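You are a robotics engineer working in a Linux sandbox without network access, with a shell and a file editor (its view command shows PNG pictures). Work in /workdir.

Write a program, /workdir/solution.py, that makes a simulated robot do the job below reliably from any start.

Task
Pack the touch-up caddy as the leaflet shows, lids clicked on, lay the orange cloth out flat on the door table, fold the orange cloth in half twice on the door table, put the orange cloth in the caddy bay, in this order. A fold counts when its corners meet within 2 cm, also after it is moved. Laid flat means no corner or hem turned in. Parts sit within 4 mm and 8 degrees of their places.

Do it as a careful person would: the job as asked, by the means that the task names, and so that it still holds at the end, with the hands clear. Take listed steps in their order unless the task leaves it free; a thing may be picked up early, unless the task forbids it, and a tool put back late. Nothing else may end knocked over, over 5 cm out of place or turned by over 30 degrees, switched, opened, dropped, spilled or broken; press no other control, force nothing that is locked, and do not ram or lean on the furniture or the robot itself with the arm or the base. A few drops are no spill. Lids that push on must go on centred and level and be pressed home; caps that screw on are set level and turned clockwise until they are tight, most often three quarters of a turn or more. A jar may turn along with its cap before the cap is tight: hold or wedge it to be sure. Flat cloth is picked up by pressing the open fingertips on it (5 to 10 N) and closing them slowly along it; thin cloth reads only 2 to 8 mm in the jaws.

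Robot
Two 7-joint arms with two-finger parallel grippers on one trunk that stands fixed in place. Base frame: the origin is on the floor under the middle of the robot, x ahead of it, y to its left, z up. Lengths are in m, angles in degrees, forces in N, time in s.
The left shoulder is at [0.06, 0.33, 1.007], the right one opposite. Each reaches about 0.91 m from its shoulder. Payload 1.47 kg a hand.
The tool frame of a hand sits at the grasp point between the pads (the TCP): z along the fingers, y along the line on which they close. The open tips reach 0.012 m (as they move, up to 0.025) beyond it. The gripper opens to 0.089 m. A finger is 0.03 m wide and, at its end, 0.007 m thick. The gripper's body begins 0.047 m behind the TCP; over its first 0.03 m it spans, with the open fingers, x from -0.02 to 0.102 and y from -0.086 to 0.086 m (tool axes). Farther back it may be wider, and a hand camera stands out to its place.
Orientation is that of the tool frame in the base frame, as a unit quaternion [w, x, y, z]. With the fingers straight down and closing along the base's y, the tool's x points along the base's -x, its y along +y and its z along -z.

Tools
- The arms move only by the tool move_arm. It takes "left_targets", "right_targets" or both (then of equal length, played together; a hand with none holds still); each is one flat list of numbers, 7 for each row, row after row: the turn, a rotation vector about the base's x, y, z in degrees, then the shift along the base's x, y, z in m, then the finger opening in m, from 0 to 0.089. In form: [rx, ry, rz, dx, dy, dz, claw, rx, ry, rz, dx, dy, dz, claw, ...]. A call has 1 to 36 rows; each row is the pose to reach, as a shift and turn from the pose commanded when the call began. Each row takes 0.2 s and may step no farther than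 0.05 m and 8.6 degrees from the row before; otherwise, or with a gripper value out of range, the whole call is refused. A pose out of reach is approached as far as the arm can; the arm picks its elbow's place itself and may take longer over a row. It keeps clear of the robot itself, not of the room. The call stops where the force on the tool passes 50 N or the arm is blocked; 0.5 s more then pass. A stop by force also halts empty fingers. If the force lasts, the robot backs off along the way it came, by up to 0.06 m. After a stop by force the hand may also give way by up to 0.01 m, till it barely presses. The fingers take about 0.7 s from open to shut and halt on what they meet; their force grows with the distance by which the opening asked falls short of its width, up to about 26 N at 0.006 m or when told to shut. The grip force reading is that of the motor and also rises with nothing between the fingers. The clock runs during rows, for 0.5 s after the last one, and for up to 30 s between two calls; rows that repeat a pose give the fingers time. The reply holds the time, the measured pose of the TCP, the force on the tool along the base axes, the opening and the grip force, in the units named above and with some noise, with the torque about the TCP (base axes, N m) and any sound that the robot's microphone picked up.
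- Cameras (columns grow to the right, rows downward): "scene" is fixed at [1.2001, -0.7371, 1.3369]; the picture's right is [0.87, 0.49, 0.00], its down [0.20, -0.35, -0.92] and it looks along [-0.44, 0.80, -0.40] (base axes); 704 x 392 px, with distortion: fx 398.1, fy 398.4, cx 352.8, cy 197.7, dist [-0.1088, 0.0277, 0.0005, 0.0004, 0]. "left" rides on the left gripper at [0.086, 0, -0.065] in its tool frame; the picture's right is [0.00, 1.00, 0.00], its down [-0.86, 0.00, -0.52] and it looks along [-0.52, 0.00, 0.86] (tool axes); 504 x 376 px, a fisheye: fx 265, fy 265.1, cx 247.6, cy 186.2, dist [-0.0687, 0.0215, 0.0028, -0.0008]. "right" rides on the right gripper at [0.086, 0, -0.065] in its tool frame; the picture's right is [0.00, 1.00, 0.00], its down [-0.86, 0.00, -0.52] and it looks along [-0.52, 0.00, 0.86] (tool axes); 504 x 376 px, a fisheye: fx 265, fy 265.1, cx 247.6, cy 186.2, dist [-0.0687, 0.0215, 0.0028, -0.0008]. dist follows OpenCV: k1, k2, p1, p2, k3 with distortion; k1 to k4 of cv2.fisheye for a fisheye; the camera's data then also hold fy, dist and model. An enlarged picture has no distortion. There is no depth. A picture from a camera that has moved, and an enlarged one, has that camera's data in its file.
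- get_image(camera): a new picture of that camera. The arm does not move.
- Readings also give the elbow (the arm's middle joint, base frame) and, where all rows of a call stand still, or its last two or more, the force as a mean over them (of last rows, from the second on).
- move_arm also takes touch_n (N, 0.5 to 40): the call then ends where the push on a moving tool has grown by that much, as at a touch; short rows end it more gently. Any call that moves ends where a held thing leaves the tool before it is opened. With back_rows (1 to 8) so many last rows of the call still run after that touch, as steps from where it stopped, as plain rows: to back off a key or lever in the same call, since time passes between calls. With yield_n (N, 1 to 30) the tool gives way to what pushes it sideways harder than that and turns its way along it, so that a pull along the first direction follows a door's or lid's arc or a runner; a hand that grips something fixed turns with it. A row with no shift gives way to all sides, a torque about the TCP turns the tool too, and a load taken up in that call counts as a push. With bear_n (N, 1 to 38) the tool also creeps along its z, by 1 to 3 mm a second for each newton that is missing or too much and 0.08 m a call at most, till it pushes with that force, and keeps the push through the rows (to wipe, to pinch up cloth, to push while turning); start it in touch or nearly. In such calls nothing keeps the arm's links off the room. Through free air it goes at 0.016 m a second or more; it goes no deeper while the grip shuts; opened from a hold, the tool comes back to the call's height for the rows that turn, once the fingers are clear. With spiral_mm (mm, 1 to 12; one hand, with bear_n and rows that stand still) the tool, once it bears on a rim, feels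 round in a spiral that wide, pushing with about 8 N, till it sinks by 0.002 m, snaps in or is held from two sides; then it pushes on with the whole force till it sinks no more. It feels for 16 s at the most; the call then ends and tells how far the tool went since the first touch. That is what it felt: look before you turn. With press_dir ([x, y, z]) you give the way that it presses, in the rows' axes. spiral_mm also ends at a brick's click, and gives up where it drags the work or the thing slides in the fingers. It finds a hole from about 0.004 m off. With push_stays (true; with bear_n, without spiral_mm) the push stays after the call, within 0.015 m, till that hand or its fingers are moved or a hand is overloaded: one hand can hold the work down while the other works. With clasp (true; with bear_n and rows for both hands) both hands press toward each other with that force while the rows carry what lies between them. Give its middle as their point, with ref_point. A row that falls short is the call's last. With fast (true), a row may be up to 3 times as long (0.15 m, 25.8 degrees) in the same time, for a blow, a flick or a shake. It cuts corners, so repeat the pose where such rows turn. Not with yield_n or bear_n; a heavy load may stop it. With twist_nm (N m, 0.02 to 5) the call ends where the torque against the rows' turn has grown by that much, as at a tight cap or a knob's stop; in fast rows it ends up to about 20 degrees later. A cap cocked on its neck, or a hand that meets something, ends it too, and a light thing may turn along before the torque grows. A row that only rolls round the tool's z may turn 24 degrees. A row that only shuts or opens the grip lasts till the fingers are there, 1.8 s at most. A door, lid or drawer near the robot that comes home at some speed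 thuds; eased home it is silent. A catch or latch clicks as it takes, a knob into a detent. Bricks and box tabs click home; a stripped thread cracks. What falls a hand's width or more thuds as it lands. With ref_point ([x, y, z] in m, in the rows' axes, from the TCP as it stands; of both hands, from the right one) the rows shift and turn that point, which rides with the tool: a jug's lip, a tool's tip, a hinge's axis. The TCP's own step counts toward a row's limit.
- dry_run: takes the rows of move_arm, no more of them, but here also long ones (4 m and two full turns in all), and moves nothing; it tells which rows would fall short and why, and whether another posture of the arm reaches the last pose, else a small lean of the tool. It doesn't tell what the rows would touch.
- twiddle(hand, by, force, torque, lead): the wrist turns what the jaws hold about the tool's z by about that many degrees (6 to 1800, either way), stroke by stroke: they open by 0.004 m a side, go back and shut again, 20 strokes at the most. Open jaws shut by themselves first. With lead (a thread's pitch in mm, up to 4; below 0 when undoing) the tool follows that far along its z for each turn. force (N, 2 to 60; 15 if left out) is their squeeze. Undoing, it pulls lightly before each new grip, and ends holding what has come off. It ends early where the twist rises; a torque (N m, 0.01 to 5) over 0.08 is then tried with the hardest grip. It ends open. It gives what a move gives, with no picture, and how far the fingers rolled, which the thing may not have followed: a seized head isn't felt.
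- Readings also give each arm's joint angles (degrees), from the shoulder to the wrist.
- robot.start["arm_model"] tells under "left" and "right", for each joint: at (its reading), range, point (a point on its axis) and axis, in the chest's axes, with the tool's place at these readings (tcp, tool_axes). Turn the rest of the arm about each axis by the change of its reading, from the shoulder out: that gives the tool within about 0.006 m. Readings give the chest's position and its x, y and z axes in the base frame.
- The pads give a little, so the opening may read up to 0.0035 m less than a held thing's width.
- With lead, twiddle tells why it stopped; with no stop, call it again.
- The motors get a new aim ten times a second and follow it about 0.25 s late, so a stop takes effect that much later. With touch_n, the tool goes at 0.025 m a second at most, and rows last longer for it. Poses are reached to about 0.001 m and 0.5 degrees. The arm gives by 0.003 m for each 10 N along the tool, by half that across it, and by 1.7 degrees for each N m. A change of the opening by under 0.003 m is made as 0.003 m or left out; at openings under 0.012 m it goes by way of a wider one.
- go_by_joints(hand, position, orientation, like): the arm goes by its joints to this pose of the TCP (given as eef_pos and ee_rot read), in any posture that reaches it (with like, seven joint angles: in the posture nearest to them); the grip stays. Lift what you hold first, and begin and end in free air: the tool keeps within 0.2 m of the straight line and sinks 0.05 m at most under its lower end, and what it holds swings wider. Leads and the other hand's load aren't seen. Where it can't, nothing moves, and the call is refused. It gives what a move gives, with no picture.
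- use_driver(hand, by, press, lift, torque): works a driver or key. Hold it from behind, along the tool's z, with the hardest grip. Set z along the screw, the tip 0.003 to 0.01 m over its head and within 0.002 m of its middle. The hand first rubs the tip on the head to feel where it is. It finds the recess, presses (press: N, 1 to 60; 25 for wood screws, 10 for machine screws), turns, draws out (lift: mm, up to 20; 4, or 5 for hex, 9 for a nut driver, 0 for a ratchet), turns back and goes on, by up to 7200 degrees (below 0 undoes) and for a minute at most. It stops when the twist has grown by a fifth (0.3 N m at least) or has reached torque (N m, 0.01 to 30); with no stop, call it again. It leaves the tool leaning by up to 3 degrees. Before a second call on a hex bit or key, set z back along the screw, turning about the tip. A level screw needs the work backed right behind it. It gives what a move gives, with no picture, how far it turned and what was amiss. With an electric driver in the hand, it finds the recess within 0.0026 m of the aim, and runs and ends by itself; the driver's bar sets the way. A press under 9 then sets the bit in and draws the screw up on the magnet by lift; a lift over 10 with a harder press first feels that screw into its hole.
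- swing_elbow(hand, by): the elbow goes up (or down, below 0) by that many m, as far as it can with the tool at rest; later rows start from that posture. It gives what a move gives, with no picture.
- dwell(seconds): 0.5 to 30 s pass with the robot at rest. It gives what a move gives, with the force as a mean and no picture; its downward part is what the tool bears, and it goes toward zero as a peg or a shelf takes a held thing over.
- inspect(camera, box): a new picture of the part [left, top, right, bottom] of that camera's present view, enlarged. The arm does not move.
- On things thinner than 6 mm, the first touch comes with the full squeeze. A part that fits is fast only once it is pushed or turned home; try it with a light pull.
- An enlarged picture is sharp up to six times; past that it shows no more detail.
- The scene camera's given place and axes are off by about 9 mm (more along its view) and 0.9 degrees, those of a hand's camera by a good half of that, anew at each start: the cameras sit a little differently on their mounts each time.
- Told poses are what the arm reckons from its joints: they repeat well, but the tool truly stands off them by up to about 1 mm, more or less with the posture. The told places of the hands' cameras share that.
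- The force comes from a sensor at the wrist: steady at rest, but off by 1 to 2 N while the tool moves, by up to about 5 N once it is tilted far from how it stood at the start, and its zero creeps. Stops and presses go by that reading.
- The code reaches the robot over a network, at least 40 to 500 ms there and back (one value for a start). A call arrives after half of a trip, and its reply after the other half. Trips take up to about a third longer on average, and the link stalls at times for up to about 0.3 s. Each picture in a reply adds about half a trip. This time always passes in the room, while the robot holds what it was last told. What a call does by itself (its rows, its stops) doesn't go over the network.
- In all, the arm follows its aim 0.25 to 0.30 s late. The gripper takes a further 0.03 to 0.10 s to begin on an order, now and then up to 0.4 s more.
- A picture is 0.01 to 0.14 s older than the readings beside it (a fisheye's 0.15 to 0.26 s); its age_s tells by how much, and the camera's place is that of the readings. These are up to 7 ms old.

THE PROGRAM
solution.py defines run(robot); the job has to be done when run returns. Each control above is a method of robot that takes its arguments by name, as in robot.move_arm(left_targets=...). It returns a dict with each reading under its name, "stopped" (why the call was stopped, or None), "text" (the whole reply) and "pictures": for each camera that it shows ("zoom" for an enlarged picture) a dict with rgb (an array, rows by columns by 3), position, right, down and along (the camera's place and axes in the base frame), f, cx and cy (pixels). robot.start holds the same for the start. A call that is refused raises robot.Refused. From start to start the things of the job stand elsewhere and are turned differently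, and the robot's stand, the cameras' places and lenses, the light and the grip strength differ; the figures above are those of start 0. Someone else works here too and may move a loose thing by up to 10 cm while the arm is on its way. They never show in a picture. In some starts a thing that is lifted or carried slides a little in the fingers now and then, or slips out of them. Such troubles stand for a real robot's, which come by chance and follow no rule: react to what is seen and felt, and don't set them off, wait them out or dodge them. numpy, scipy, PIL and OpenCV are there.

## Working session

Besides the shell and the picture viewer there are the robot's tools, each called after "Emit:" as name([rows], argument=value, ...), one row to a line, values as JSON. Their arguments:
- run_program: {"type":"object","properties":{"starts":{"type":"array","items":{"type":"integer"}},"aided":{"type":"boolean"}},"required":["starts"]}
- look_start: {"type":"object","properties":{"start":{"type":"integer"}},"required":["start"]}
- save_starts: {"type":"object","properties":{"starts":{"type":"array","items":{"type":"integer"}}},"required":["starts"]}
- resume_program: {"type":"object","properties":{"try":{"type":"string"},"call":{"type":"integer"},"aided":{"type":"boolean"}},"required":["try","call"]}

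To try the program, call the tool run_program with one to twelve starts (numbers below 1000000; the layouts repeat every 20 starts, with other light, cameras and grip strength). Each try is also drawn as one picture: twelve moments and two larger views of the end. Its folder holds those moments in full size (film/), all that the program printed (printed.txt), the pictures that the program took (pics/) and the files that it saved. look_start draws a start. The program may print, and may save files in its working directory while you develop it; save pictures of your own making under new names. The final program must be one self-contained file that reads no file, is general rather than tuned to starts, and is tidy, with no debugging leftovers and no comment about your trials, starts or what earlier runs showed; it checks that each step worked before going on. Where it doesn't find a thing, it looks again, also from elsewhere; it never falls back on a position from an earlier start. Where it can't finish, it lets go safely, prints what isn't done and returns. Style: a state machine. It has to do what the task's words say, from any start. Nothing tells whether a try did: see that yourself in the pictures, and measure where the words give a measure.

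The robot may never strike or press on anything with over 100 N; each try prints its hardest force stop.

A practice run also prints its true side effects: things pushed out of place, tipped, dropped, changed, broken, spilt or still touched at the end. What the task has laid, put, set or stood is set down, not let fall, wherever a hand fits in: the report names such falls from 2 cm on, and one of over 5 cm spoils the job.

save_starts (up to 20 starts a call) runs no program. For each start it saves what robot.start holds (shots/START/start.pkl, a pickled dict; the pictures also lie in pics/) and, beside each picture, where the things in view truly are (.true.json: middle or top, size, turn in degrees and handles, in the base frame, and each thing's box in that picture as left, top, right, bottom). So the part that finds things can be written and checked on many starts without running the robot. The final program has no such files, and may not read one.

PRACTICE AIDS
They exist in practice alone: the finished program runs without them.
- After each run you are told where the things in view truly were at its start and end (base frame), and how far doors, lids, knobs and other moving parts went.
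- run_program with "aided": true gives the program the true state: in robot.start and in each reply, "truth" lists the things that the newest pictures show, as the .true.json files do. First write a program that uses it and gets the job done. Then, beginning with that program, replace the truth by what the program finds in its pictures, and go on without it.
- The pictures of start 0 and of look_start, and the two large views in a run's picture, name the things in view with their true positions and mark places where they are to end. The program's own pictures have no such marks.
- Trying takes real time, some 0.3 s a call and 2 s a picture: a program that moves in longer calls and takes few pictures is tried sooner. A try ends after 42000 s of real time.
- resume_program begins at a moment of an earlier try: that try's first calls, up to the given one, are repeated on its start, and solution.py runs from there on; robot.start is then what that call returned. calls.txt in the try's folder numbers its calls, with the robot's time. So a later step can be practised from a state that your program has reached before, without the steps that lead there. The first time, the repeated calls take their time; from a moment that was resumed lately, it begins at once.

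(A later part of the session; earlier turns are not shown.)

```bash
cd /workdir && cp -r src src_044 && cp solution.py tmp/final_044.py && wc -l solution.py && python -m pyflakes solution.py
```

```text
2071 solution.py
python3.13: No module named pyflakes
```

Emit:
run_program(starts=[2000,2002,2003,2005,2007,2008,2010,2011,2014,2017,2018,2019])

```text
start 2000: the program ran to its end; ended at 763 s after 356 calls; force stops 0; side effects: none; picture: runs/044_start2000/film.png
truly, at the start (base frame, m): white touch-up jar middle [0.47, 0.748, 0.906], turned 90.0 degrees; white wax stick middle [0.59, 0.68, 0.892], turned 90.0 degrees; sage touch-up jar middle [0.47, 0.612, 0.906], turned 90.0 degrees; sage wax stick middle [0.59, 0.748, 0.892], turned 90.0 degrees; walnut touch-up jar middle [0.47, 0.68, 0.906], turned 90.0 degrees; walnut wax stick middle [0.59, 0.612, 0.892], turned 90.0 degrees; stain marker middle [0.5, 0.646, 0.921], turned 90.0 degrees; jar lid middle [0.53, 0.612, 0.891], turned 90.0 degrees; jar lid middle [0.53, 0.68, 0.891], turned 90.0 degrees; jar lid middle [0.53, 0.748, 0.891], turned 90.0 degrees; orange cloth middle [0.712, 0.401, 0.9], its own corners [[0.725, 0.371, 0.881], [0.796, 0.436, 0.882], [0.734, 0.47, 0.916], [0.613, 0.295, 0.881]], 27% lying open; door table top [0.7, 0.5, 0.88], turned 90.0 degrees; caddy bay top [0.531, 0.68, 0.885], turned 90.0 degrees; leaflet middle [0.491, 0.071, 1.013], turned 90.0 degrees; teal t-shirt middle [0.556, -0.252, 0.918], its own corners (two of the hem, then the upper outer ends) [[0.637, -0.264, 0.882], [0.548, -0.279, 0.881], [0.537, -0.152, 0.881], [0.61, -0.328, 0.882]], the middle of its top edge [0.468, -0.192, 0.882], 16% lying open
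truly, at the end (base frame, m): white touch-up jar middle [0.655, 0.611, 0.906], turned 90.0 degrees; white wax stick middle [0.7, 0.609, 0.905], turned 90.0 degrees; sage touch-up jar middle [0.655, 0.681, 0.906], turned 93.0 degrees; sage wax stick middle [0.701, 0.681, 0.905], turned 90.0 degrees; walnut touch-up jar middle [0.655, 0.75, 0.906], turned 105.0 degrees; walnut wax stick middle [0.701, 0.75, 0.905], turned 90.0 degrees; stain marker middle [0.656, 0.715, 0.921], turned 90.0 degrees; jar lid middle [0.655, 0.611, 0.927], turned 165.0 degrees; jar lid middle [0.655, 0.681, 0.927], turned 105.0 degrees; jar lid middle [0.655, 0.75, 0.927], turned 45.0 degrees; orange cloth middle [0.533, 0.686, 0.888], its own corners [[0.604, 0.612, 0.888], [0.607, 0.609, 0.889], [0.606, 0.612, 0.891], [0.608, 0.614, 0.886]], 26% lying open; door table top [0.7, 0.5, 0.88], turned 90.0 degrees; caddy bay top [0.531, 0.68, 0.885], turned 90.0 degrees; leaflet middle [0.498, 0.071, 1.013], turned 89.0 degrees; teal t-shirt middle [0.556, -0.252, 0.918], its own corners (two of the hem, then the upper outer ends) [[0.637, -0.264, 0.882], [0.548, -0.279, 0.881], [0.537, -0.152, 0.881], [0.61, -0.328, 0.882]], the middle of its top edge [0.468, -0.192, 0.882], 16% lying open
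0 s: get ready
12 s: find caddy
29 s: survey parts
32 s: check rack
37 s: choose part
37 s: take part
45 s: seat part
71 s: check rack
74 s: choose part
74 s: take part
84 s: seat part
94 s: check rack
97 s: choose part
97 s: take part
108 s: seat part
117 s: check rack
121 s: choose part
121 s: take part
131 s: seat part
154 s: check rack
156 s: choose part
156 s: take part
166 s: seat part
178 s: check rack
181 s: choose part
181 s: take part
191 s: seat part
203 s: check rack
205 s: choose part
205 s: take part
214 s: seat part
219 s: put down
226 s: survey parts
232 s: examine
240 s: check rack
244 s: choose part
244 s: take part
254 s: seat part
262 s: press lid
275 s: check rack
277 s: choose part
277 s: take part
287 s: seat part
305 s: press lid
312 s: check rack
314 s: choose part
314 s: take part
325 s: seat part
335 s: press lid
342 s: check rack
343 s: choose part
343 s: take part
354 s: seat part
365 s: check rack
368 s: choose part
368 s: note place
373 s: find heap
377 s: park
377 s: check
381 s: slide
401 s: check
402 s: look at cloth
409 s: lay anew
430 s: look at cloth
434 s: lay anew
457 s: look at cloth
460 s: lay anew
483 s: look at cloth
487 s: lay anew
510 s: look at cloth
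513 s: lay from both hands
537 s: look at cloth
540 s: lay from both hands
568 s: look at cloth
572 s: lay from both hands
600 s: look at cloth
603 s: lay from both hands
630 s: look at cloth
635 s: fold first
662 s: check first fold
665 s: fold second
697 s: check second fold
703 s: find bay
708 s: take folded
723 s: stow
737 s: check bay
742 s: bring back
742 s: check
747 s: slide
760 s: check
762 s: withdraw
All done.

start 2002: the program ran to its end; ended at 602 s after 292 calls; force stops 0; side effects: none; picture: runs/044_start2002/film.png
truly, at the start (base frame, m): white touch-up jar middle [0.47, 0.698, 0.906], turned 90.0 degrees; white wax stick middle [0.59, 0.63, 0.892], turned 90.0 degrees; sage touch-up jar middle [0.47, 0.562, 0.906], turned 90.0 degrees; sage wax stick middle [0.603, 0.72, 0.892], turned 160.0 degrees; walnut touch-up jar middle [0.47, 0.63, 0.906], turned 90.0 degrees; walnut wax stick middle [0.59, 0.562, 0.892], turned 90.0 degrees; stain marker middle [0.5, 0.596, 0.921], turned 90.0 degrees; jar lid middle [0.53, 0.562, 0.891], turned 90.0 degrees; jar lid middle [0.53, 0.63, 0.891], turned 90.0 degrees; jar lid middle [0.53, 0.698, 0.891], turned 90.0 degrees; orange cloth middle [0.69, 0.305, 0.901], its own corners [[0.71, 0.289, 0.881], [0.776, 0.337, 0.884], [0.714, 0.381, 0.911], [0.618, 0.218, 0.892]], 26% lying open; door table top [0.7, 0.45, 0.88], turned 90.0 degrees; caddy bay top [0.53, 0.63, 0.885], turned 90.0 degrees; leaflet middle [0.51, 0.028, 1.013], turned 86.0 degrees; touch-up caddy middle [0.57, 0.63, 0.892], turned 90.0 degrees
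truly, at the end (base frame, m): white touch-up jar middle [0.655, 0.561, 0.906], turned 105.0 degrees; white wax stick middle [0.7, 0.561, 0.905], turned 90.0 degrees; sage touch-up jar middle [0.654, 0.63, 0.906], turned 106.0 degrees; sage wax stick middle [0.701, 0.63, 0.905], turned -90.0 degrees; walnut touch-up jar middle [0.655, 0.7, 0.906], turned 105.0 degrees; walnut wax stick middle [0.7, 0.7, 0.905], turned 90.0 degrees; stain marker middle [0.655, 0.665, 0.921], turned 90.0 degrees; jar lid middle [0.655, 0.561, 0.927], turned 165.0 degrees; jar lid middle [0.654, 0.63, 0.927], turned 75.0 degrees; jar lid middle [0.655, 0.7, 0.927], turned 45.0 degrees; orange cloth middle [0.535, 0.635, 0.888], its own corners [[0.613, 0.567, 0.886], [0.61, 0.562, 0.886], [0.612, 0.56, 0.887], [0.606, 0.562, 0.893]], 27% lying open; door table top [0.7, 0.45, 0.88], turned 90.0 degrees; caddy bay top [0.53, 0.63, 0.885], turned 90.0 degrees; leaflet middle [0.512, 0.024, 1.013], turned 85.0 degrees; teal t-shirt middle [0.556, -0.302, 0.918], its own corners (two of the hem, then the upper outer ends) [[0.637, -0.314, 0.882], [0.548, -0.329, 0.881], [0.537, -0.202, 0.881], [0.61, -0.377, 0.882]], the middle of its top edge [0.468, -0.242, 0.882], 16% lying open
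0 s: get ready
14 s: find caddy
29 s: survey parts
32 s: check rack
37 s: choose part
37 s: take part
45 s: seat part
55 s: check rack
58 s: choose part
58 s: take part
68 s: seat part
78 s: check rack
81 s: choose part
81 s: take part
94 s: survey parts
97 s: examine
106 s: check rack
110 s: choose part
110 s: take part
118 s: seat part
128 s: check rack
132 s: choose part
132 s: take part
142 s: seat part
153 s: check rack
155 s: choose part
155 s: take part
165 s: seat part
175 s: check rack
177 s: choose part
177 s: take part
188 s: seat part
200 s: check rack
202 s: choose part
202 s: take part
212 s: seat part
233 s: press lid
239 s: check rack
241 s: choose part
241 s: take part
251 s: seat part
260 s: press lid
266 s: check rack
268 s: choose part
268 s: take part
279 s: seat part
288 s: press lid
293 s: check rack
295 s: choose part
295 s: take part
304 s: seat part
315 s: check rack
317 s: choose part
317 s: note place
322 s: find heap
351 s: find heap
355 s: park
355 s: check
359 s: slide
378 s: check
380 s: look at cloth
386 s: lay anew
411 s: look at cloth
414 s: lay from both hands
438 s: look at cloth
441 s: lay from both hands
467 s: look at cloth
471 s: fold first
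501 s: check first fold
504 s: fold second
535 s: check second fold
543 s: find bay
548 s: take folded
563 s: stow
577 s: check bay
581 s: bring back
581 s: check
586 s: slide
598 s: check
600 s: withdraw
All done.

start 2003: the program ran to its end; ended at 887 s after 467 calls; force stops 0; side effects: none; picture: runs/044_start2003/film.png
truly, at the start (base frame, m): white touch-up jar middle [0.47, 0.748, 0.906], turned 90.0 degrees; white wax stick middle [0.59, 0.68, 0.892], turned 90.0 degrees; sage touch-up jar middle [0.47, 0.612, 0.906], turned 90.0 degrees; sage wax stick middle [0.59, 0.748, 0.892], turned 90.0 degrees; walnut touch-up jar middle [0.47, 0.68, 0.906], turned 90.0 degrees; walnut wax stick middle [0.59, 0.612, 0.892], turned 90.0 degrees; stain marker middle [0.5, 0.646, 0.921], turned 90.0 degrees; jar lid middle [0.53, 0.612, 0.891], turned 90.0 degrees; jar lid middle [0.53, 0.68, 0.891], turned 90.0 degrees; jar lid middle [0.53, 0.748, 0.891], turned 90.0 degrees; orange cloth middle [0.733, 0.427, 0.899], its own corners [[0.759, 0.375, 0.881], [0.823, 0.454, 0.882], [0.754, 0.511, 0.887], [0.638, 0.309, 0.881]], 32% lying open; door table top [0.7, 0.5, 0.88], turned 90.0 degrees; caddy bay top [0.531, 0.68, 0.885], turned 90.0 degrees; leaflet middle [0.47, 0.07, 1.013], turned 90.0 degrees; touch-up caddy middle [0.57, 0.68, 0.892], turned 90.0 degrees
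truly, at the end (base frame, m): white touch-up jar middle [0.656, 0.611, 0.906], turned 91.0 degrees; white wax stick middle [0.7, 0.61, 0.905], turned 90.0 degrees; sage touch-up jar middle [0.656, 0.679, 0.906], turned 105.0 degrees; sage wax stick middle [0.7, 0.68, 0.905], turned 90.0 degrees; walnut touch-up jar middle [0.655, 0.749, 0.906], turned 103.0 degrees; walnut wax stick middle [0.7, 0.751, 0.905], turned 90.0 degrees; stain marker middle [0.656, 0.715, 0.921], turned 106.0 degrees; jar lid middle [0.656, 0.611, 0.927], turned 165.0 degrees; jar lid middle [0.656, 0.679, 0.927], turned -180.0 degrees; jar lid middle [0.655, 0.749, 0.927], turned 45.0 degrees; orange cloth middle [0.536, 0.687, 0.888], its own corners [[0.606, 0.613, 0.887], [0.611, 0.613, 0.887], [0.61, 0.615, 0.891], [0.606, 0.615, 0.886]], 27% lying open; door table top [0.7, 0.5, 0.88], turned 90.0 degrees; caddy bay top [0.531, 0.68, 0.885], turned 90.0 degrees; leaflet middle [0.477, 0.066, 1.013], turned 88.0 degrees; teal t-shirt middle [0.556, -0.252, 0.918], its own corners (two of the hem, then the upper outer ends) [[0.637, -0.264, 0.882], [0.548, -0.279, 0.881], [0.537, -0.152, 0.881], [0.61, -0.328, 0.882]], the middle of its top edge [0.468, -0.192, 0.882], 16% lying open
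0 s: get ready
11 s: find caddy
24 s: survey parts
27 s: check rack
31 s: choose part
31 s: take part
38 s: seat part
78 s: put down
86 s: survey parts
88 s: examine
96 s: check rack
99 s: choose part
99 s: take part
107 s: seat part
123 s: check rack
125 s: choose part
125 s: take part
133 s: seat part
152 s: check rack
157 s: choose part
157 s: take part
165 s: seat part
182 s: check rack
185 s: choose part
185 s: take part
193 s: seat part
203 s: check rack
205 s: choose part
205 s: take part
213 s: seat part
225 s: check rack
227 s: choose part
227 s: take part
237 s: seat part
246 s: check rack
248 s: choose part
248 s: take part
257 s: seat part
271 s: press lid
276 s: check rack
279 s: choose part
279 s: take part
287 s: seat part
295 s: press lid
301 s: check rack
302 s: choose part
302 s: take part
311 s: seat part
320 s: press lid
326 s: check rack
327 s: choose part
327 s: take part
335 s: seat part
348 s: check rack
350 s: choose part
350 s: note place
354 s: find heap
360 s: park
360 s: check
362 s: slide
379 s: check
380 s: look at cloth
385 s: lay anew
406 s: look at cloth
409 s: lay from both hands
431 s: look at cloth
433 s: lay from both hands
456 s: look at cloth
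460 s: lay from both hands
484 s: look at cloth
487 s: lay from both hands
509 s: look at cloth
512 s: lay from both hands
536 s: look at cloth
539 s: lay anew
561 s: look at cloth
563 s: lay anew
586 s: look at cloth
588 s: lay anew
614 s: look at cloth
617 s: lay anew
638 s: look at cloth
640 s: lay from both hands
663 s: look at cloth
665 s: lay from both hands
688 s: look at cloth
691 s: lay from both hands
713 s: look at cloth
716 s: lay from both hands
740 s: look at cloth
743 s: lay from both hands
766 s: look at cloth
770 s: fold first
798 s: check first fold
801 s: fold second
828 s: check second fold
835 s: find bay
839 s: take folded
852 s: stow
866 s: check bay
870 s: bring back
870 s: check
873 s: slide
884 s: check
886 s: withdraw
All done.

start 2005: the program ran to its end; ended at 533 s after 299 calls; force stops 0; side effects: none; picture: runs/044_start2005/film.png
truly, at the start (base frame, m): white touch-up jar middle [0.47, 0.748, 0.906], turned 90.0 degrees; white wax stick middle [0.59, 0.68, 0.892], turned 90.0 degrees; sage touch-up jar middle [0.47, 0.612, 0.906], turned 90.0 degrees; sage wax stick middle [0.648, 0.807, 0.887], turned 5.0 degrees; walnut touch-up jar middle [0.47, 0.68, 0.906], turned 90.0 degrees; walnut wax stick middle [0.59, 0.612, 0.892], turned 90.0 degrees; stain marker middle [0.5, 0.646, 0.921], turned 90.0 degrees; jar lid middle [0.53, 0.612, 0.891], turned 90.0 degrees; jar lid middle [0.53, 0.68, 0.891], turned 90.0 degrees; jar lid middle [0.53, 0.748, 0.891], turned 90.0 degrees; orange cloth middle [0.67, 0.346, 0.903], its own corners [[0.698, 0.319, 0.881], [0.75, 0.395, 0.888], [0.69, 0.402, 0.91], [0.567, 0.249, 0.912]], 27% lying open; door table top [0.7, 0.5, 0.88], turned 90.0 degrees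; caddy bay top [0.531, 0.68, 0.885], turned 90.0 degrees; leaflet middle [0.492, 0.083, 1.013], turned 92.0 degrees; touch-up caddy middle [0.57, 0.68, 0.892], turned 90.0 degrees; teal t-shirt middle [0.556, -0.252, 0.918], its own corners (two of the hem, then the upper outer ends) [[0.637, -0.264, 0.882], [0.548, -0.279, 0.881], [0.537, -0.152, 0.881], [0.61, -0.328, 0.882]], the middle of its top edge [0.468, -0.192, 0.882], 16% lying open
truly, at the end (base frame, m): white touch-up jar middle [0.654, 0.611, 0.906], turned 93.0 degrees; white wax stick middle [0.7, 0.611, 0.905], turned 90.0 degrees; sage touch-up jar middle [0.655, 0.681, 0.906], turned 105.0 degrees; sage wax stick middle [0.699, 0.68, 0.905], turned -90.0 degrees; walnut touch-up jar middle [0.656, 0.749, 0.906], turned 104.0 degrees; walnut wax stick middle [0.7, 0.751, 0.905], turned 90.0 degrees; stain marker middle [0.654, 0.716, 0.921], turned 91.0 degrees; jar lid middle [0.654, 0.611, 0.927], turned -179.0 degrees; jar lid middle [0.655, 0.681, 0.927], turned 60.0 degrees; jar lid middle [0.656, 0.749, 0.927], turned 46.0 degrees; orange cloth middle [0.535, 0.685, 0.888], its own corners [[0.607, 0.612, 0.894], [0.605, 0.615, 0.886], [0.606, 0.61, 0.89], [0.609, 0.607, 0.892]], 27% lying open; door table top [0.7, 0.5, 0.88], turned 90.0 degrees; caddy bay top [0.53, 0.68, 0.885], turned 90.0 degrees; leaflet middle [0.498, 0.084, 1.013], turned 91.0 degrees; teal t-shirt middle [0.556, -0.252, 0.918], its own corners (two of the hem, then the upper outer ends) [[0.637, -0.264, 0.882], [0.548, -0.279, 0.881], [0.537, -0.152, 0.881], [0.61, -0.328, 0.882]], the middle of its top edge [0.468, -0.192, 0.882], 16% lying open
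0 s: get ready
12 s: find caddy
26 s: survey parts
28 s: check rack
32 s: choose part
32 s: take part
39 s: seat part
46 s: check rack
48 s: choose part
48 s: take part
58 s: survey parts
61 s: examine
69 s: check rack
72 s: choose part
72 s: take part
81 s: seat part
91 s: check rack
92 s: choose part
92 s: take part
100 s: seat part
107 s: check rack
111 s: choose part
111 s: take part
118 s: seat part
129 s: check rack
130 s: choose part
130 s: take part
138 s: seat part
147 s: check rack
149 s: choose part
149 s: take part
157 s: seat part
167 s: check rack
169 s: choose part
169 s: take part
178 s: seat part
185 s: press lid
190 s: check rack
192 s: choose part
192 s: take part
202 s: seat part
210 s: press lid
215 s: check rack
217 s: choose part
217 s: take part
224 s: seat part
237 s: press lid
243 s: check rack
244 s: choose part
244 s: take part
252 s: seat part
260 s: check rack
262 s: choose part
262 s: note place
266 s: find heap
295 s: find heap
298 s: park
298 s: check
300 s: slide
319 s: check
321 s: look at cloth
325 s: lay anew
346 s: look at cloth
348 s: lay anew
369 s: look at cloth
371 s: lay from both hands
392 s: look at cloth
395 s: lay from both hands
416 s: look at cloth
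420 s: fold first
446 s: check first fold
449 s: fold second
477 s: check second fold
482 s: find bay
486 s: take folded
499 s: stow
512 s: check bay
516 s: bring back
516 s: check
519 s: slide
530 s: check
532 s: withdraw
All done.

start 2007: the program ran to its end; ended at 778 s after 368 calls; force stops 0; side effects: none; picture: runs/044_start2007/film.png
truly, at the start (base frame, m): white touch-up jar middle [0.47, 0.748, 0.906], turned 90.0 degrees; white wax stick middle [0.59, 0.68, 0.892], turned 90.0 degrees; sage touch-up jar middle [0.47, 0.612, 0.906], turned 90.0 degrees; sage wax stick middle [0.59, 0.748, 0.892], turned 90.0 degrees; walnut touch-up jar middle [0.47, 0.68, 0.906], turned 90.0 degrees; walnut wax stick middle [0.59, 0.612, 0.892], turned 90.0 degrees; stain marker middle [0.5, 0.646, 0.921], turned 90.0 degrees; jar lid middle [0.53, 0.612, 0.891], turned 90.0 degrees; jar lid middle [0.53, 0.68, 0.891], turned 90.0 degrees; jar lid middle [0.53, 0.748, 0.891], turned 90.0 degrees; orange cloth middle [0.669, 0.398, 0.899], its own corners [[0.694, 0.358, 0.881], [0.753, 0.44, 0.881], [0.693, 0.475, 0.904], [0.582, 0.29, 0.913]], 29% lying open; door table top [0.7, 0.5, 0.88], turned 90.0 degrees; caddy bay top [0.531, 0.68, 0.885], turned 90.0 degrees; leaflet middle [0.487, 0.084, 1.013], turned 88.0 degrees
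truly, at the end (base frame, m): white touch-up jar middle [0.654, 0.609, 0.906], turned 90.0 degrees; white wax stick middle [0.7, 0.609, 0.905], turned 90.0 degrees; sage touch-up jar middle [0.655, 0.679, 0.906], turned 95.0 degrees; sage wax stick middle [0.7, 0.68, 0.905], turned 90.0 degrees; walnut touch-up jar middle [0.655, 0.749, 0.906], turned 105.0 degrees; walnut wax stick middle [0.701, 0.75, 0.905], turned 90.0 degrees; stain marker middle [0.656, 0.714, 0.921], turned 105.0 degrees; jar lid middle [0.654, 0.609, 0.927], turned 165.0 degrees; jar lid middle [0.655, 0.679, 0.927], turned -178.0 degrees; jar lid middle [0.655, 0.749, 0.927], turned 45.0 degrees; orange cloth middle [0.538, 0.684, 0.888], its own corners [[0.613, 0.613, 0.892], [0.608, 0.611, 0.894], [0.618, 0.619, 0.886], [0.612, 0.614, 0.886]], 26% lying open; door table top [0.7, 0.5, 0.88], turned 90.0 degrees; caddy bay top [0.531, 0.68, 0.885], turned 90.0 degrees; leaflet middle [0.491, 0.083, 1.013], turned 88.0 degrees; teal t-shirt middle [0.556, -0.252, 0.918], its own corners (two of the hem, then the upper outer ends) [[0.637, -0.264, 0.882], [0.548, -0.279, 0.881], [0.537, -0.152, 0.881], [0.61, -0.328, 0.882]], the middle of its top edge [0.468, -0.192, 0.882], 16% lying open
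0 s: get ready
12 s: find caddy
27 s: survey parts
30 s: check rack
34 s: choose part
34 s: take part
42 s: seat part
60 s: check rack
63 s: choose part
63 s: take part
72 s: seat part
80 s: check rack
83 s: choose part
83 s: take part
92 s: seat part
109 s: check rack
112 s: choose part
112 s: take part
122 s: seat part
135 s: check rack
137 s: choose part
137 s: take part
146 s: seat part
156 s: check rack
158 s: choose part
158 s: take part
168 s: seat part
179 s: check rack
181 s: choose part
181 s: take part
191 s: seat part
199 s: press lid
205 s: check rack
207 s: choose part
207 s: take part
216 s: seat part
225 s: press lid
230 s: check rack
232 s: choose part
232 s: take part
242 s: seat part
250 s: press lid
256 s: check rack
258 s: choose part
258 s: take part
267 s: seat part
277 s: check rack
279 s: choose part
279 s: note place
284 s: find heap
310 s: find heap
314 s: park
314 s: check
317 s: slide
337 s: check
339 s: look at cloth
345 s: lay anew
368 s: look at cloth
370 s: lay anew
393 s: look at cloth
397 s: lay from both hands
420 s: look at cloth
422 s: lay from both hands
446 s: look at cloth
449 s: lay from both hands
476 s: look at cloth
479 s: lay from both hands
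503 s: look at cloth
507 s: lay from both hands
530 s: look at cloth
535 s: lay from both hands
559 s: look at cloth
566 s: lay from both hands
588 s: look at cloth
592 s: lay from both hands
617 s: look at cloth
622 s: lay from both hands
647 s: look at cloth
652 s: fold first
681 s: check first fold
684 s: fold second
713 s: check second fold
722 s: find bay
726 s: take folded
740 s: stow
754 s: check bay
759 s: bring back
759 s: check
763 s: slide
775 s: check
777 s: withdraw
All done.

start 2008: the program ran to its end; ended at 615 s after 316 calls; force stops 0; side effects: none; picture: runs/044_start2008/film.png
truly, at the start (base frame, m): white touch-up jar middle [0.47, 0.748, 0.906], turned 90.0 degrees; white wax stick middle [0.59, 0.68, 0.892], turned 90.0 degrees; sage touch-up jar middle [0.47, 0.612, 0.906], turned 90.0 degrees; sage wax stick middle [0.602, 0.749, 0.892], turned -152.0 degrees; walnut touch-up jar middle [0.47, 0.68, 0.906], turned 90.0 degrees; walnut wax stick middle [0.59, 0.612, 0.892], turned 90.0 degrees; stain marker middle [0.5, 0.646, 0.921], turned 90.0 degrees; jar lid middle [0.53, 0.612, 0.891], turned 90.0 degrees; jar lid middle [0.53, 0.68, 0.891], turned 90.0 degrees; jar lid middle [0.53, 0.748, 0.891], turned 90.0 degrees; orange cloth middle [0.641, 0.341, 0.902], its own corners [[0.662, 0.318, 0.881], [0.718, 0.388, 0.882], [0.66, 0.405, 0.929], [0.576, 0.234, 0.9]], 24% lying open; door table top [0.7, 0.5, 0.88], turned 90.0 degrees; caddy bay top [0.531, 0.68, 0.885], turned 90.0 degrees; leaflet middle [0.488, 0.073, 1.013], turned 90.0 degrees; teal t-shirt middle [0.556, -0.252, 0.918], its own corners (two of the hem, then the upper outer ends) [[0.637, -0.264, 0.882], [0.548, -0.279, 0.881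], [0.537, -0.152, 0.881], [0.61, -0.328, 0.882]], the middle of its top edge [0.468, -0.192, 0.882], 16% lying open
truly, at the end (base frame, m): white touch-up jar middle [0.656, 0.609, 0.906], turned 105.0 degrees; white wax stick middle [0.7, 0.609, 0.905], turned 91.0 degrees; sage touch-up jar middle [0.655, 0.681, 0.906], turned 91.0 degrees; sage wax stick middle [0.701, 0.681, 0.905], turned -90.0 degrees; walnut touch-up jar middle [0.657, 0.751, 0.906], turned 105.0 degrees; walnut wax stick middle [0.701, 0.749, 0.905], turned 90.0 degrees; stain marker middle [0.655, 0.716, 0.921], turned 90.0 degrees; jar lid middle [0.656, 0.609, 0.928], turned 165.0 degrees; jar lid middle [0.655, 0.681, 0.927], turned -180.0 degrees; jar lid middle [0.657, 0.751, 0.927], turned 45.0 degrees; orange cloth middle [0.536, 0.685, 0.888], its own corners [[0.615, 0.617, 0.886], [0.609, 0.609, 0.886], [0.61, 0.61, 0.887], [0.603, 0.611, 0.888]], 27% lying open; door table top [0.7, 0.5, 0.88], turned 90.0 degrees; caddy bay top [0.531, 0.68, 0.885], turned 90.0 degrees; leaflet middle [0.49, 0.075, 1.013], turned 90.0 degrees; teal t-shirt middle [0.556, -0.252, 0.918], its own corners (two of the hem, then the upper outer ends) [[0.637, -0.264, 0.882], [0.548, -0.279, 0.881], [0.537, -0.152, 0.881], [0.61, -0.328, 0.882]], the middle of its top edge [0.468, -0.192, 0.882], 16% lying open
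0 s: get ready
12 s: find caddy
26 s: survey parts
29 s: check rack
34 s: choose part
34 s: take part
43 s: seat part
51 s: check rack
53 s: choose part
53 s: take part
62 s: seat part
71 s: check rack
74 s: choose part
74 s: take part
84 s: seat part
92 s: check rack
95 s: choose part
95 s: take part
105 s: seat part
139 s: check rack
141 s: choose part
141 s: take part
150 s: seat part
161 s: check rack
163 s: choose part
163 s: take part
173 s: seat part
183 s: check rack
185 s: choose part
185 s: take part
194 s: seat part
203 s: press lid
208 s: check rack
210 s: choose part
210 s: take part
218 s: seat part
227 s: press lid
240 s: check rack
241 s: choose part
241 s: take part
250 s: seat part
259 s: press lid
264 s: check rack
266 s: choose part
266 s: take part
274 s: seat part
283 s: check rack
285 s: choose part
285 s: note place
289 s: find heap
317 s: find heap
321 s: park
321 s: check
324 s: slide
342 s: check
343 s: look at cloth
348 s: lay anew
371 s: look at cloth
374 s: lay anew
394 s: look at cloth
397 s: lay from both hands
410 s: look at cloth
413 s: lay from both hands
436 s: look at cloth
439 s: lay from both hands
464 s: look at cloth
468 s: lay from both hands
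492 s: look at cloth
495 s: fold first
521 s: check first fold
523 s: fold second
552 s: check second fold
563 s: find bay
566 s: take folded
580 s: stow
593 s: check bay
597 s: bring back
597 s: check
601 s: slide
612 s: check
614 s: withdraw
All done.

start 2010: the program ran to its end; ended at 1982 s after 860 calls; force stops 0; side effects: none; picture: runs/044_start2010/film.png
truly, at the start (base frame, m): white touch-up jar middle [0.47, 0.748, 0.906], turned 90.0 degrees; white wax stick middle [0.59, 0.68, 0.892], turned 90.0 degrees; sage touch-up jar middle [0.47, 0.612, 0.906], turned 90.0 degrees; sage wax stick middle [0.614, 0.751, 0.892], turned 78.0 degrees; walnut touch-up jar middle [0.47, 0.68, 0.906], turned 90.0 degrees; walnut wax stick middle [0.59, 0.612, 0.892], turned 90.0 degrees; stain marker middle [0.5, 0.646, 0.921], turned 90.0 degrees; jar lid middle [0.53, 0.612, 0.891], turned 90.0 degrees; jar lid middle [0.53, 0.68, 0.891], turned 90.0 degrees; jar lid middle [0.53, 0.748, 0.891], turned 90.0 degrees; orange cloth middle [0.749, 0.396, 0.901], its own corners [[0.771, 0.347, 0.881], [0.839, 0.421, 0.883], [0.783, 0.464, 0.916], [0.658, 0.288, 0.881]], 28% lying open; door table top [0.7, 0.5, 0.88], turned 90.0 degrees; caddy bay top [0.531, 0.68, 0.885], turned 90.0 degrees; leaflet middle [0.485, 0.072, 1.013], turned 89.0 degrees; teal t-shirt middle [0.556, -0.252, 0.918], its own corners (two of the hem, then the upper outer ends) [[0.637, -0.264, 0.882], [0.548, -0.279, 0.881], [0.537, -0.152, 0.881], [0.61, -0.328, 0.882]], the middle of its top edge [0.468, -0.192, 0.882], 16% lying open
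truly, at the end (base frame, m): white touch-up jar middle [0.654, 0.61, 0.906], turned 90.0 degrees; white wax stick middle [0.701, 0.61, 0.905], turned 90.0 degrees; sage touch-up jar middle [0.655, 0.679, 0.906], turned 91.0 degrees; sage wax stick middle [0.7, 0.68, 0.905], turned 91.0 degrees; walnut touch-up jar middle [0.655, 0.749, 0.906], turned 105.0 degrees; walnut wax stick middle [0.7, 0.751, 0.905], turned 90.0 degrees; stain marker middle [0.656, 0.714, 0.921], turned 90.0 degrees; jar lid middle [0.654, 0.61, 0.927], turned 165.0 degrees; jar lid middle [0.655, 0.679, 0.927], turned 60.0 degrees; jar lid middle [0.655, 0.749, 0.927], turned 45.0 degrees; orange cloth middle [0.532, 0.683, 0.888], its own corners [[0.606, 0.607, 0.886], [0.603, 0.609, 0.898], [0.604, 0.602, 0.89], [0.596, 0.602, 0.891]], 26% lying open; door table top [0.7, 0.5, 0.88], turned 90.0 degrees; caddy bay top [0.531, 0.68, 0.885], turned 90.0 degrees; leaflet middle [0.492, 0.069, 1.013], turned 88.0 degrees; teal t-shirt middle [0.556, -0.252, 0.918], its own corners (two of the hem, then the upper outer ends) [[0.637, -0.264, 0.882], [0.548, -0.279, 0.881], [0.537, -0.152, 0.881], [0.61, -0.328, 0.882]], the middle of its top edge [0.468, -0.192, 0.882], 16% lying open
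hands
723 s: look at cloth
726 s: lay from both hands
740 s: look at cloth
743 s: lay from both hands
766 s: look at cloth
770 s: lay from both hands
791 s: look at cloth
794 s: lay from both hands
817 s: look at cloth
820 s: brush corners
834 s: look at cloth
836 s: lay from both hands
850 s: look at cloth
854 s: lay from both hands
876 s: look at cloth
879 s: brush corners
892 s: look at cloth
895 s: lay from both hands
919 s: look at cloth
922 s: brush corners
928 s: look at cloth
929 s: lay from both hands
953 s: look at cloth
961 s: fold first
983 s: check first fold
986 s: look at cloth
987 s: lay anew
1008 s: look at cloth
1011 s: lay from both hands
1032 s: look at cloth
1035 s: lay from both hands
1058 s: look at cloth
1061 s: fold first
1089 s: check first fold
1091 s: look at cloth
1093 s: lay anew
1114 s: look at cloth
1117 s: lay anew
1138 s: look at cloth
1140 s: lay anew
1162 s: look at cloth
1165 s: lay from both hands
1186 s: look at cloth
1188 s: lay from both hands
1202 s: look at cloth
1205 s: lay from both hands
1228 s: look at cloth
1231 s: lay from both hands
1255 s: look at cloth
1259 s: lay from both hands
1284 s: look at cloth
1287 s: lay from both hands
1308 s: look at cloth
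1311 s: lay from both hands
1333 s: look at cloth
1336 s: lay from both hands
1358 s: look at cloth
1360 s: lay from both hands
1382 s: look at cloth
1385 s: lay anew
1397 s: look at cloth
1399 s: lay anew
1420 s: look at cloth
1423 s: lay anew
1443 s: look at cloth
1446 s: lay anew
1467 s: look at cloth
1469 s: lay from both hands
1493 s: look at cloth
1496 s: lay from both hands
1518 s: look at cloth
1521 s: lay anew
1544 s: look at cloth
1548 s: lay from both hands
1570 s: look at cloth
1572 s: lay from both hands
1596 s: look at cloth
1599 s: lay from both hands
1620 s: look at cloth
1623 s: lay from both hands
1646 s: look at cloth
1649 s: lay from both hands
1674 s: look at cloth
1677 s: lay from both hands
1704 s: look at cloth
1707 s: lay from both hands
1731 s: look at cloth
1736 s: brush corners
1749 s: look at cloth
1751 s: lay from both hands
1776 s: look at cloth
1781 s: lay from both hands
1807 s: look at cloth
1812 s: lay from both hands
1836 s: look at cloth
1842 s: brush corners
1855 s: look at cloth
1858 s: fold first
1886 s: check first fold
1889 s: fold second
1919 s: check second fold
1927 s: find bay
1931 s: take folded
1946 s: stow
1960 s: check bay
1964 s: bring back
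1964 s: check
1968 s: slide
1979 s: check
1981 s: withdraw
All done.

start 2011: the program ran to its end; ended at 651 s after 339 calls; force stops 0; side effects: none; picture: runs/044_start2011/film.png
truly, at the start (base frame, m): white touch-up jar middle [0.47, 0.648, 0.906], turned 90.0 degrees; white wax stick middle [0.59, 0.58, 0.892], turned 90.0 degrees; sage touch-up jar middle [0.47, 0.512, 0.906], turned 90.0 degrees; sage wax stick middle [0.62, 0.718, 0.887], turned 151.0 degrees; walnut touch-up jar middle [0.47, 0.58, 0.906], turned 90.0 degrees; walnut wax stick middle [0.59, 0.512, 0.892], turned 90.0 degrees; stain marker middle [0.5, 0.546, 0.921], turned 90.0 degrees; jar lid middle [0.53, 0.512, 0.891], turned 90.0 degrees; jar lid middle [0.53, 0.58, 0.891], turned 90.0 degrees; jar lid middle [0.53, 0.648, 0.891], turned 90.0 degrees; orange cloth middle [0.691, 0.31, 0.901], its own corners [[0.721, 0.27, 0.881], [0.77, 0.352, 0.881], [0.7, 0.385, 0.92], [0.613, 0.186, 0.88]], 31% lying open; door table top [0.7, 0.4, 0.88], turned 90.0 degrees; caddy bay top [0.53, 0.58, 0.885], turned 90.0 degrees; leaflet middle [0.538, -0.017, 1.013], turned 83.0 degrees
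truly, at the end (base frame, m): white touch-up jar middle [0.655, 0.511, 0.906], turned 105.0 degrees; white wax stick middle [0.7, 0.511, 0.905], turned 90.0 degrees; sage touch-up jar middle [0.655, 0.58, 0.906], turned 91.0 degrees; sage wax stick middle [0.7, 0.581, 0.905], turned -89.0 degrees; walnut touch-up jar middle [0.654, 0.65, 0.906], turned 105.0 degrees; walnut wax stick middle [0.7, 0.65, 0.905], turned 90.0 degrees; stain marker middle [0.655, 0.615, 0.921], turned 91.0 degrees; jar lid middle [0.655, 0.511, 0.927], turned 165.0 degrees; jar lid middle [0.655, 0.58, 0.927], turned 75.0 degrees; jar lid middle [0.654, 0.65, 0.927], turned 45.0 degrees; orange cloth middle [0.533, 0.585, 0.888], its own corners [[0.608, 0.511, 0.889], [0.605, 0.51, 0.89], [0.609, 0.518, 0.886], [0.606, 0.511, 0.886]], 27% lying open; door table top [0.7, 0.4, 0.88], turned 90.0 degrees; caddy bay top [0.53, 0.58, 0.885], turned 90.0 degrees; leaflet middle [0.539, -0.017, 1.013], turned 82.0 degrees; teal t-shirt middle [0.556, -0.352, 0.918], its own corners (two of the hem, then the upper outer ends) [[0.637, -0.364, 0.882], [0.548, -0.379, 0.881], [0.537, -0.252, 0.881], [0.61, -0.427, 0.882]], the middle of its top edge [0.468, -0.292, 0.882], 16% lying open
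0 s: get ready
11 s: find caddy
24 s: survey parts
27 s: check rack
31 s: choose part
31 s: take part
37 s: seat part
44 s: check rack
46 s: choose part
46 s: take part
55 s: seat part
64 s: check rack
67 s: choose part
67 s: take part
74 s: seat part
85 s: check rack
89 s: choose part
89 s: take part
97 s: seat part
107 s: check rack
109 s: choose part
109 s: take part
116 s: seat part
126 s: check rack
127 s: choose part
127 s: take part
135 s: seat part
146 s: check rack
147 s: choose part
147 s: take part
155 s: seat part
162 s: press lid
168 s: check rack
170 s: choose part
170 s: take part
178 s: seat part
181 s: put down
188 s: survey parts
193 s: examine
200 s: check rack
204 s: choose part
204 s: take part
214 s: seat part
222 s: press lid
227 s: check rack
229 s: choose part
229 s: take part
237 s: seat part
246 s: press lid
252 s: check rack
254 s: choose part
254 s: take part
262 s: seat part
271 s: check rack
274 s: choose part
274 s: note place
278 s: find heap
302 s: find heap
306 s: park
306 s: check
308 s: slide
327 s: check
328 s: look at cloth
335 s: lay anew
358 s: look at cloth
362 s: lay from both hands
383 s: look at cloth
387 s: lay from both hands
410 s: look at cloth
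413 s: brush corners
428 s: look at cloth
429 s: lay from both hands
452 s: look at cloth
455 s: brush corners
468 s: look at cloth
470 s: lay from both hands
494 s: look at cloth
497 s: lay from both hands
522 s: look at cloth
527 s: fold first
560 s: check first fold
563 s: fold second
591 s: check second fold
599 s: find bay
603 s: take folded
616 s: stow
628 s: check bay
633 s: bring back
633 s: check
636 s: slide
648 s: check
650 s: withdraw
All done.

start 2014: the program ran to its end; ended at 592 s after 317 calls; force stops 0; side effects: none; picture: runs/044_start2014/film.png
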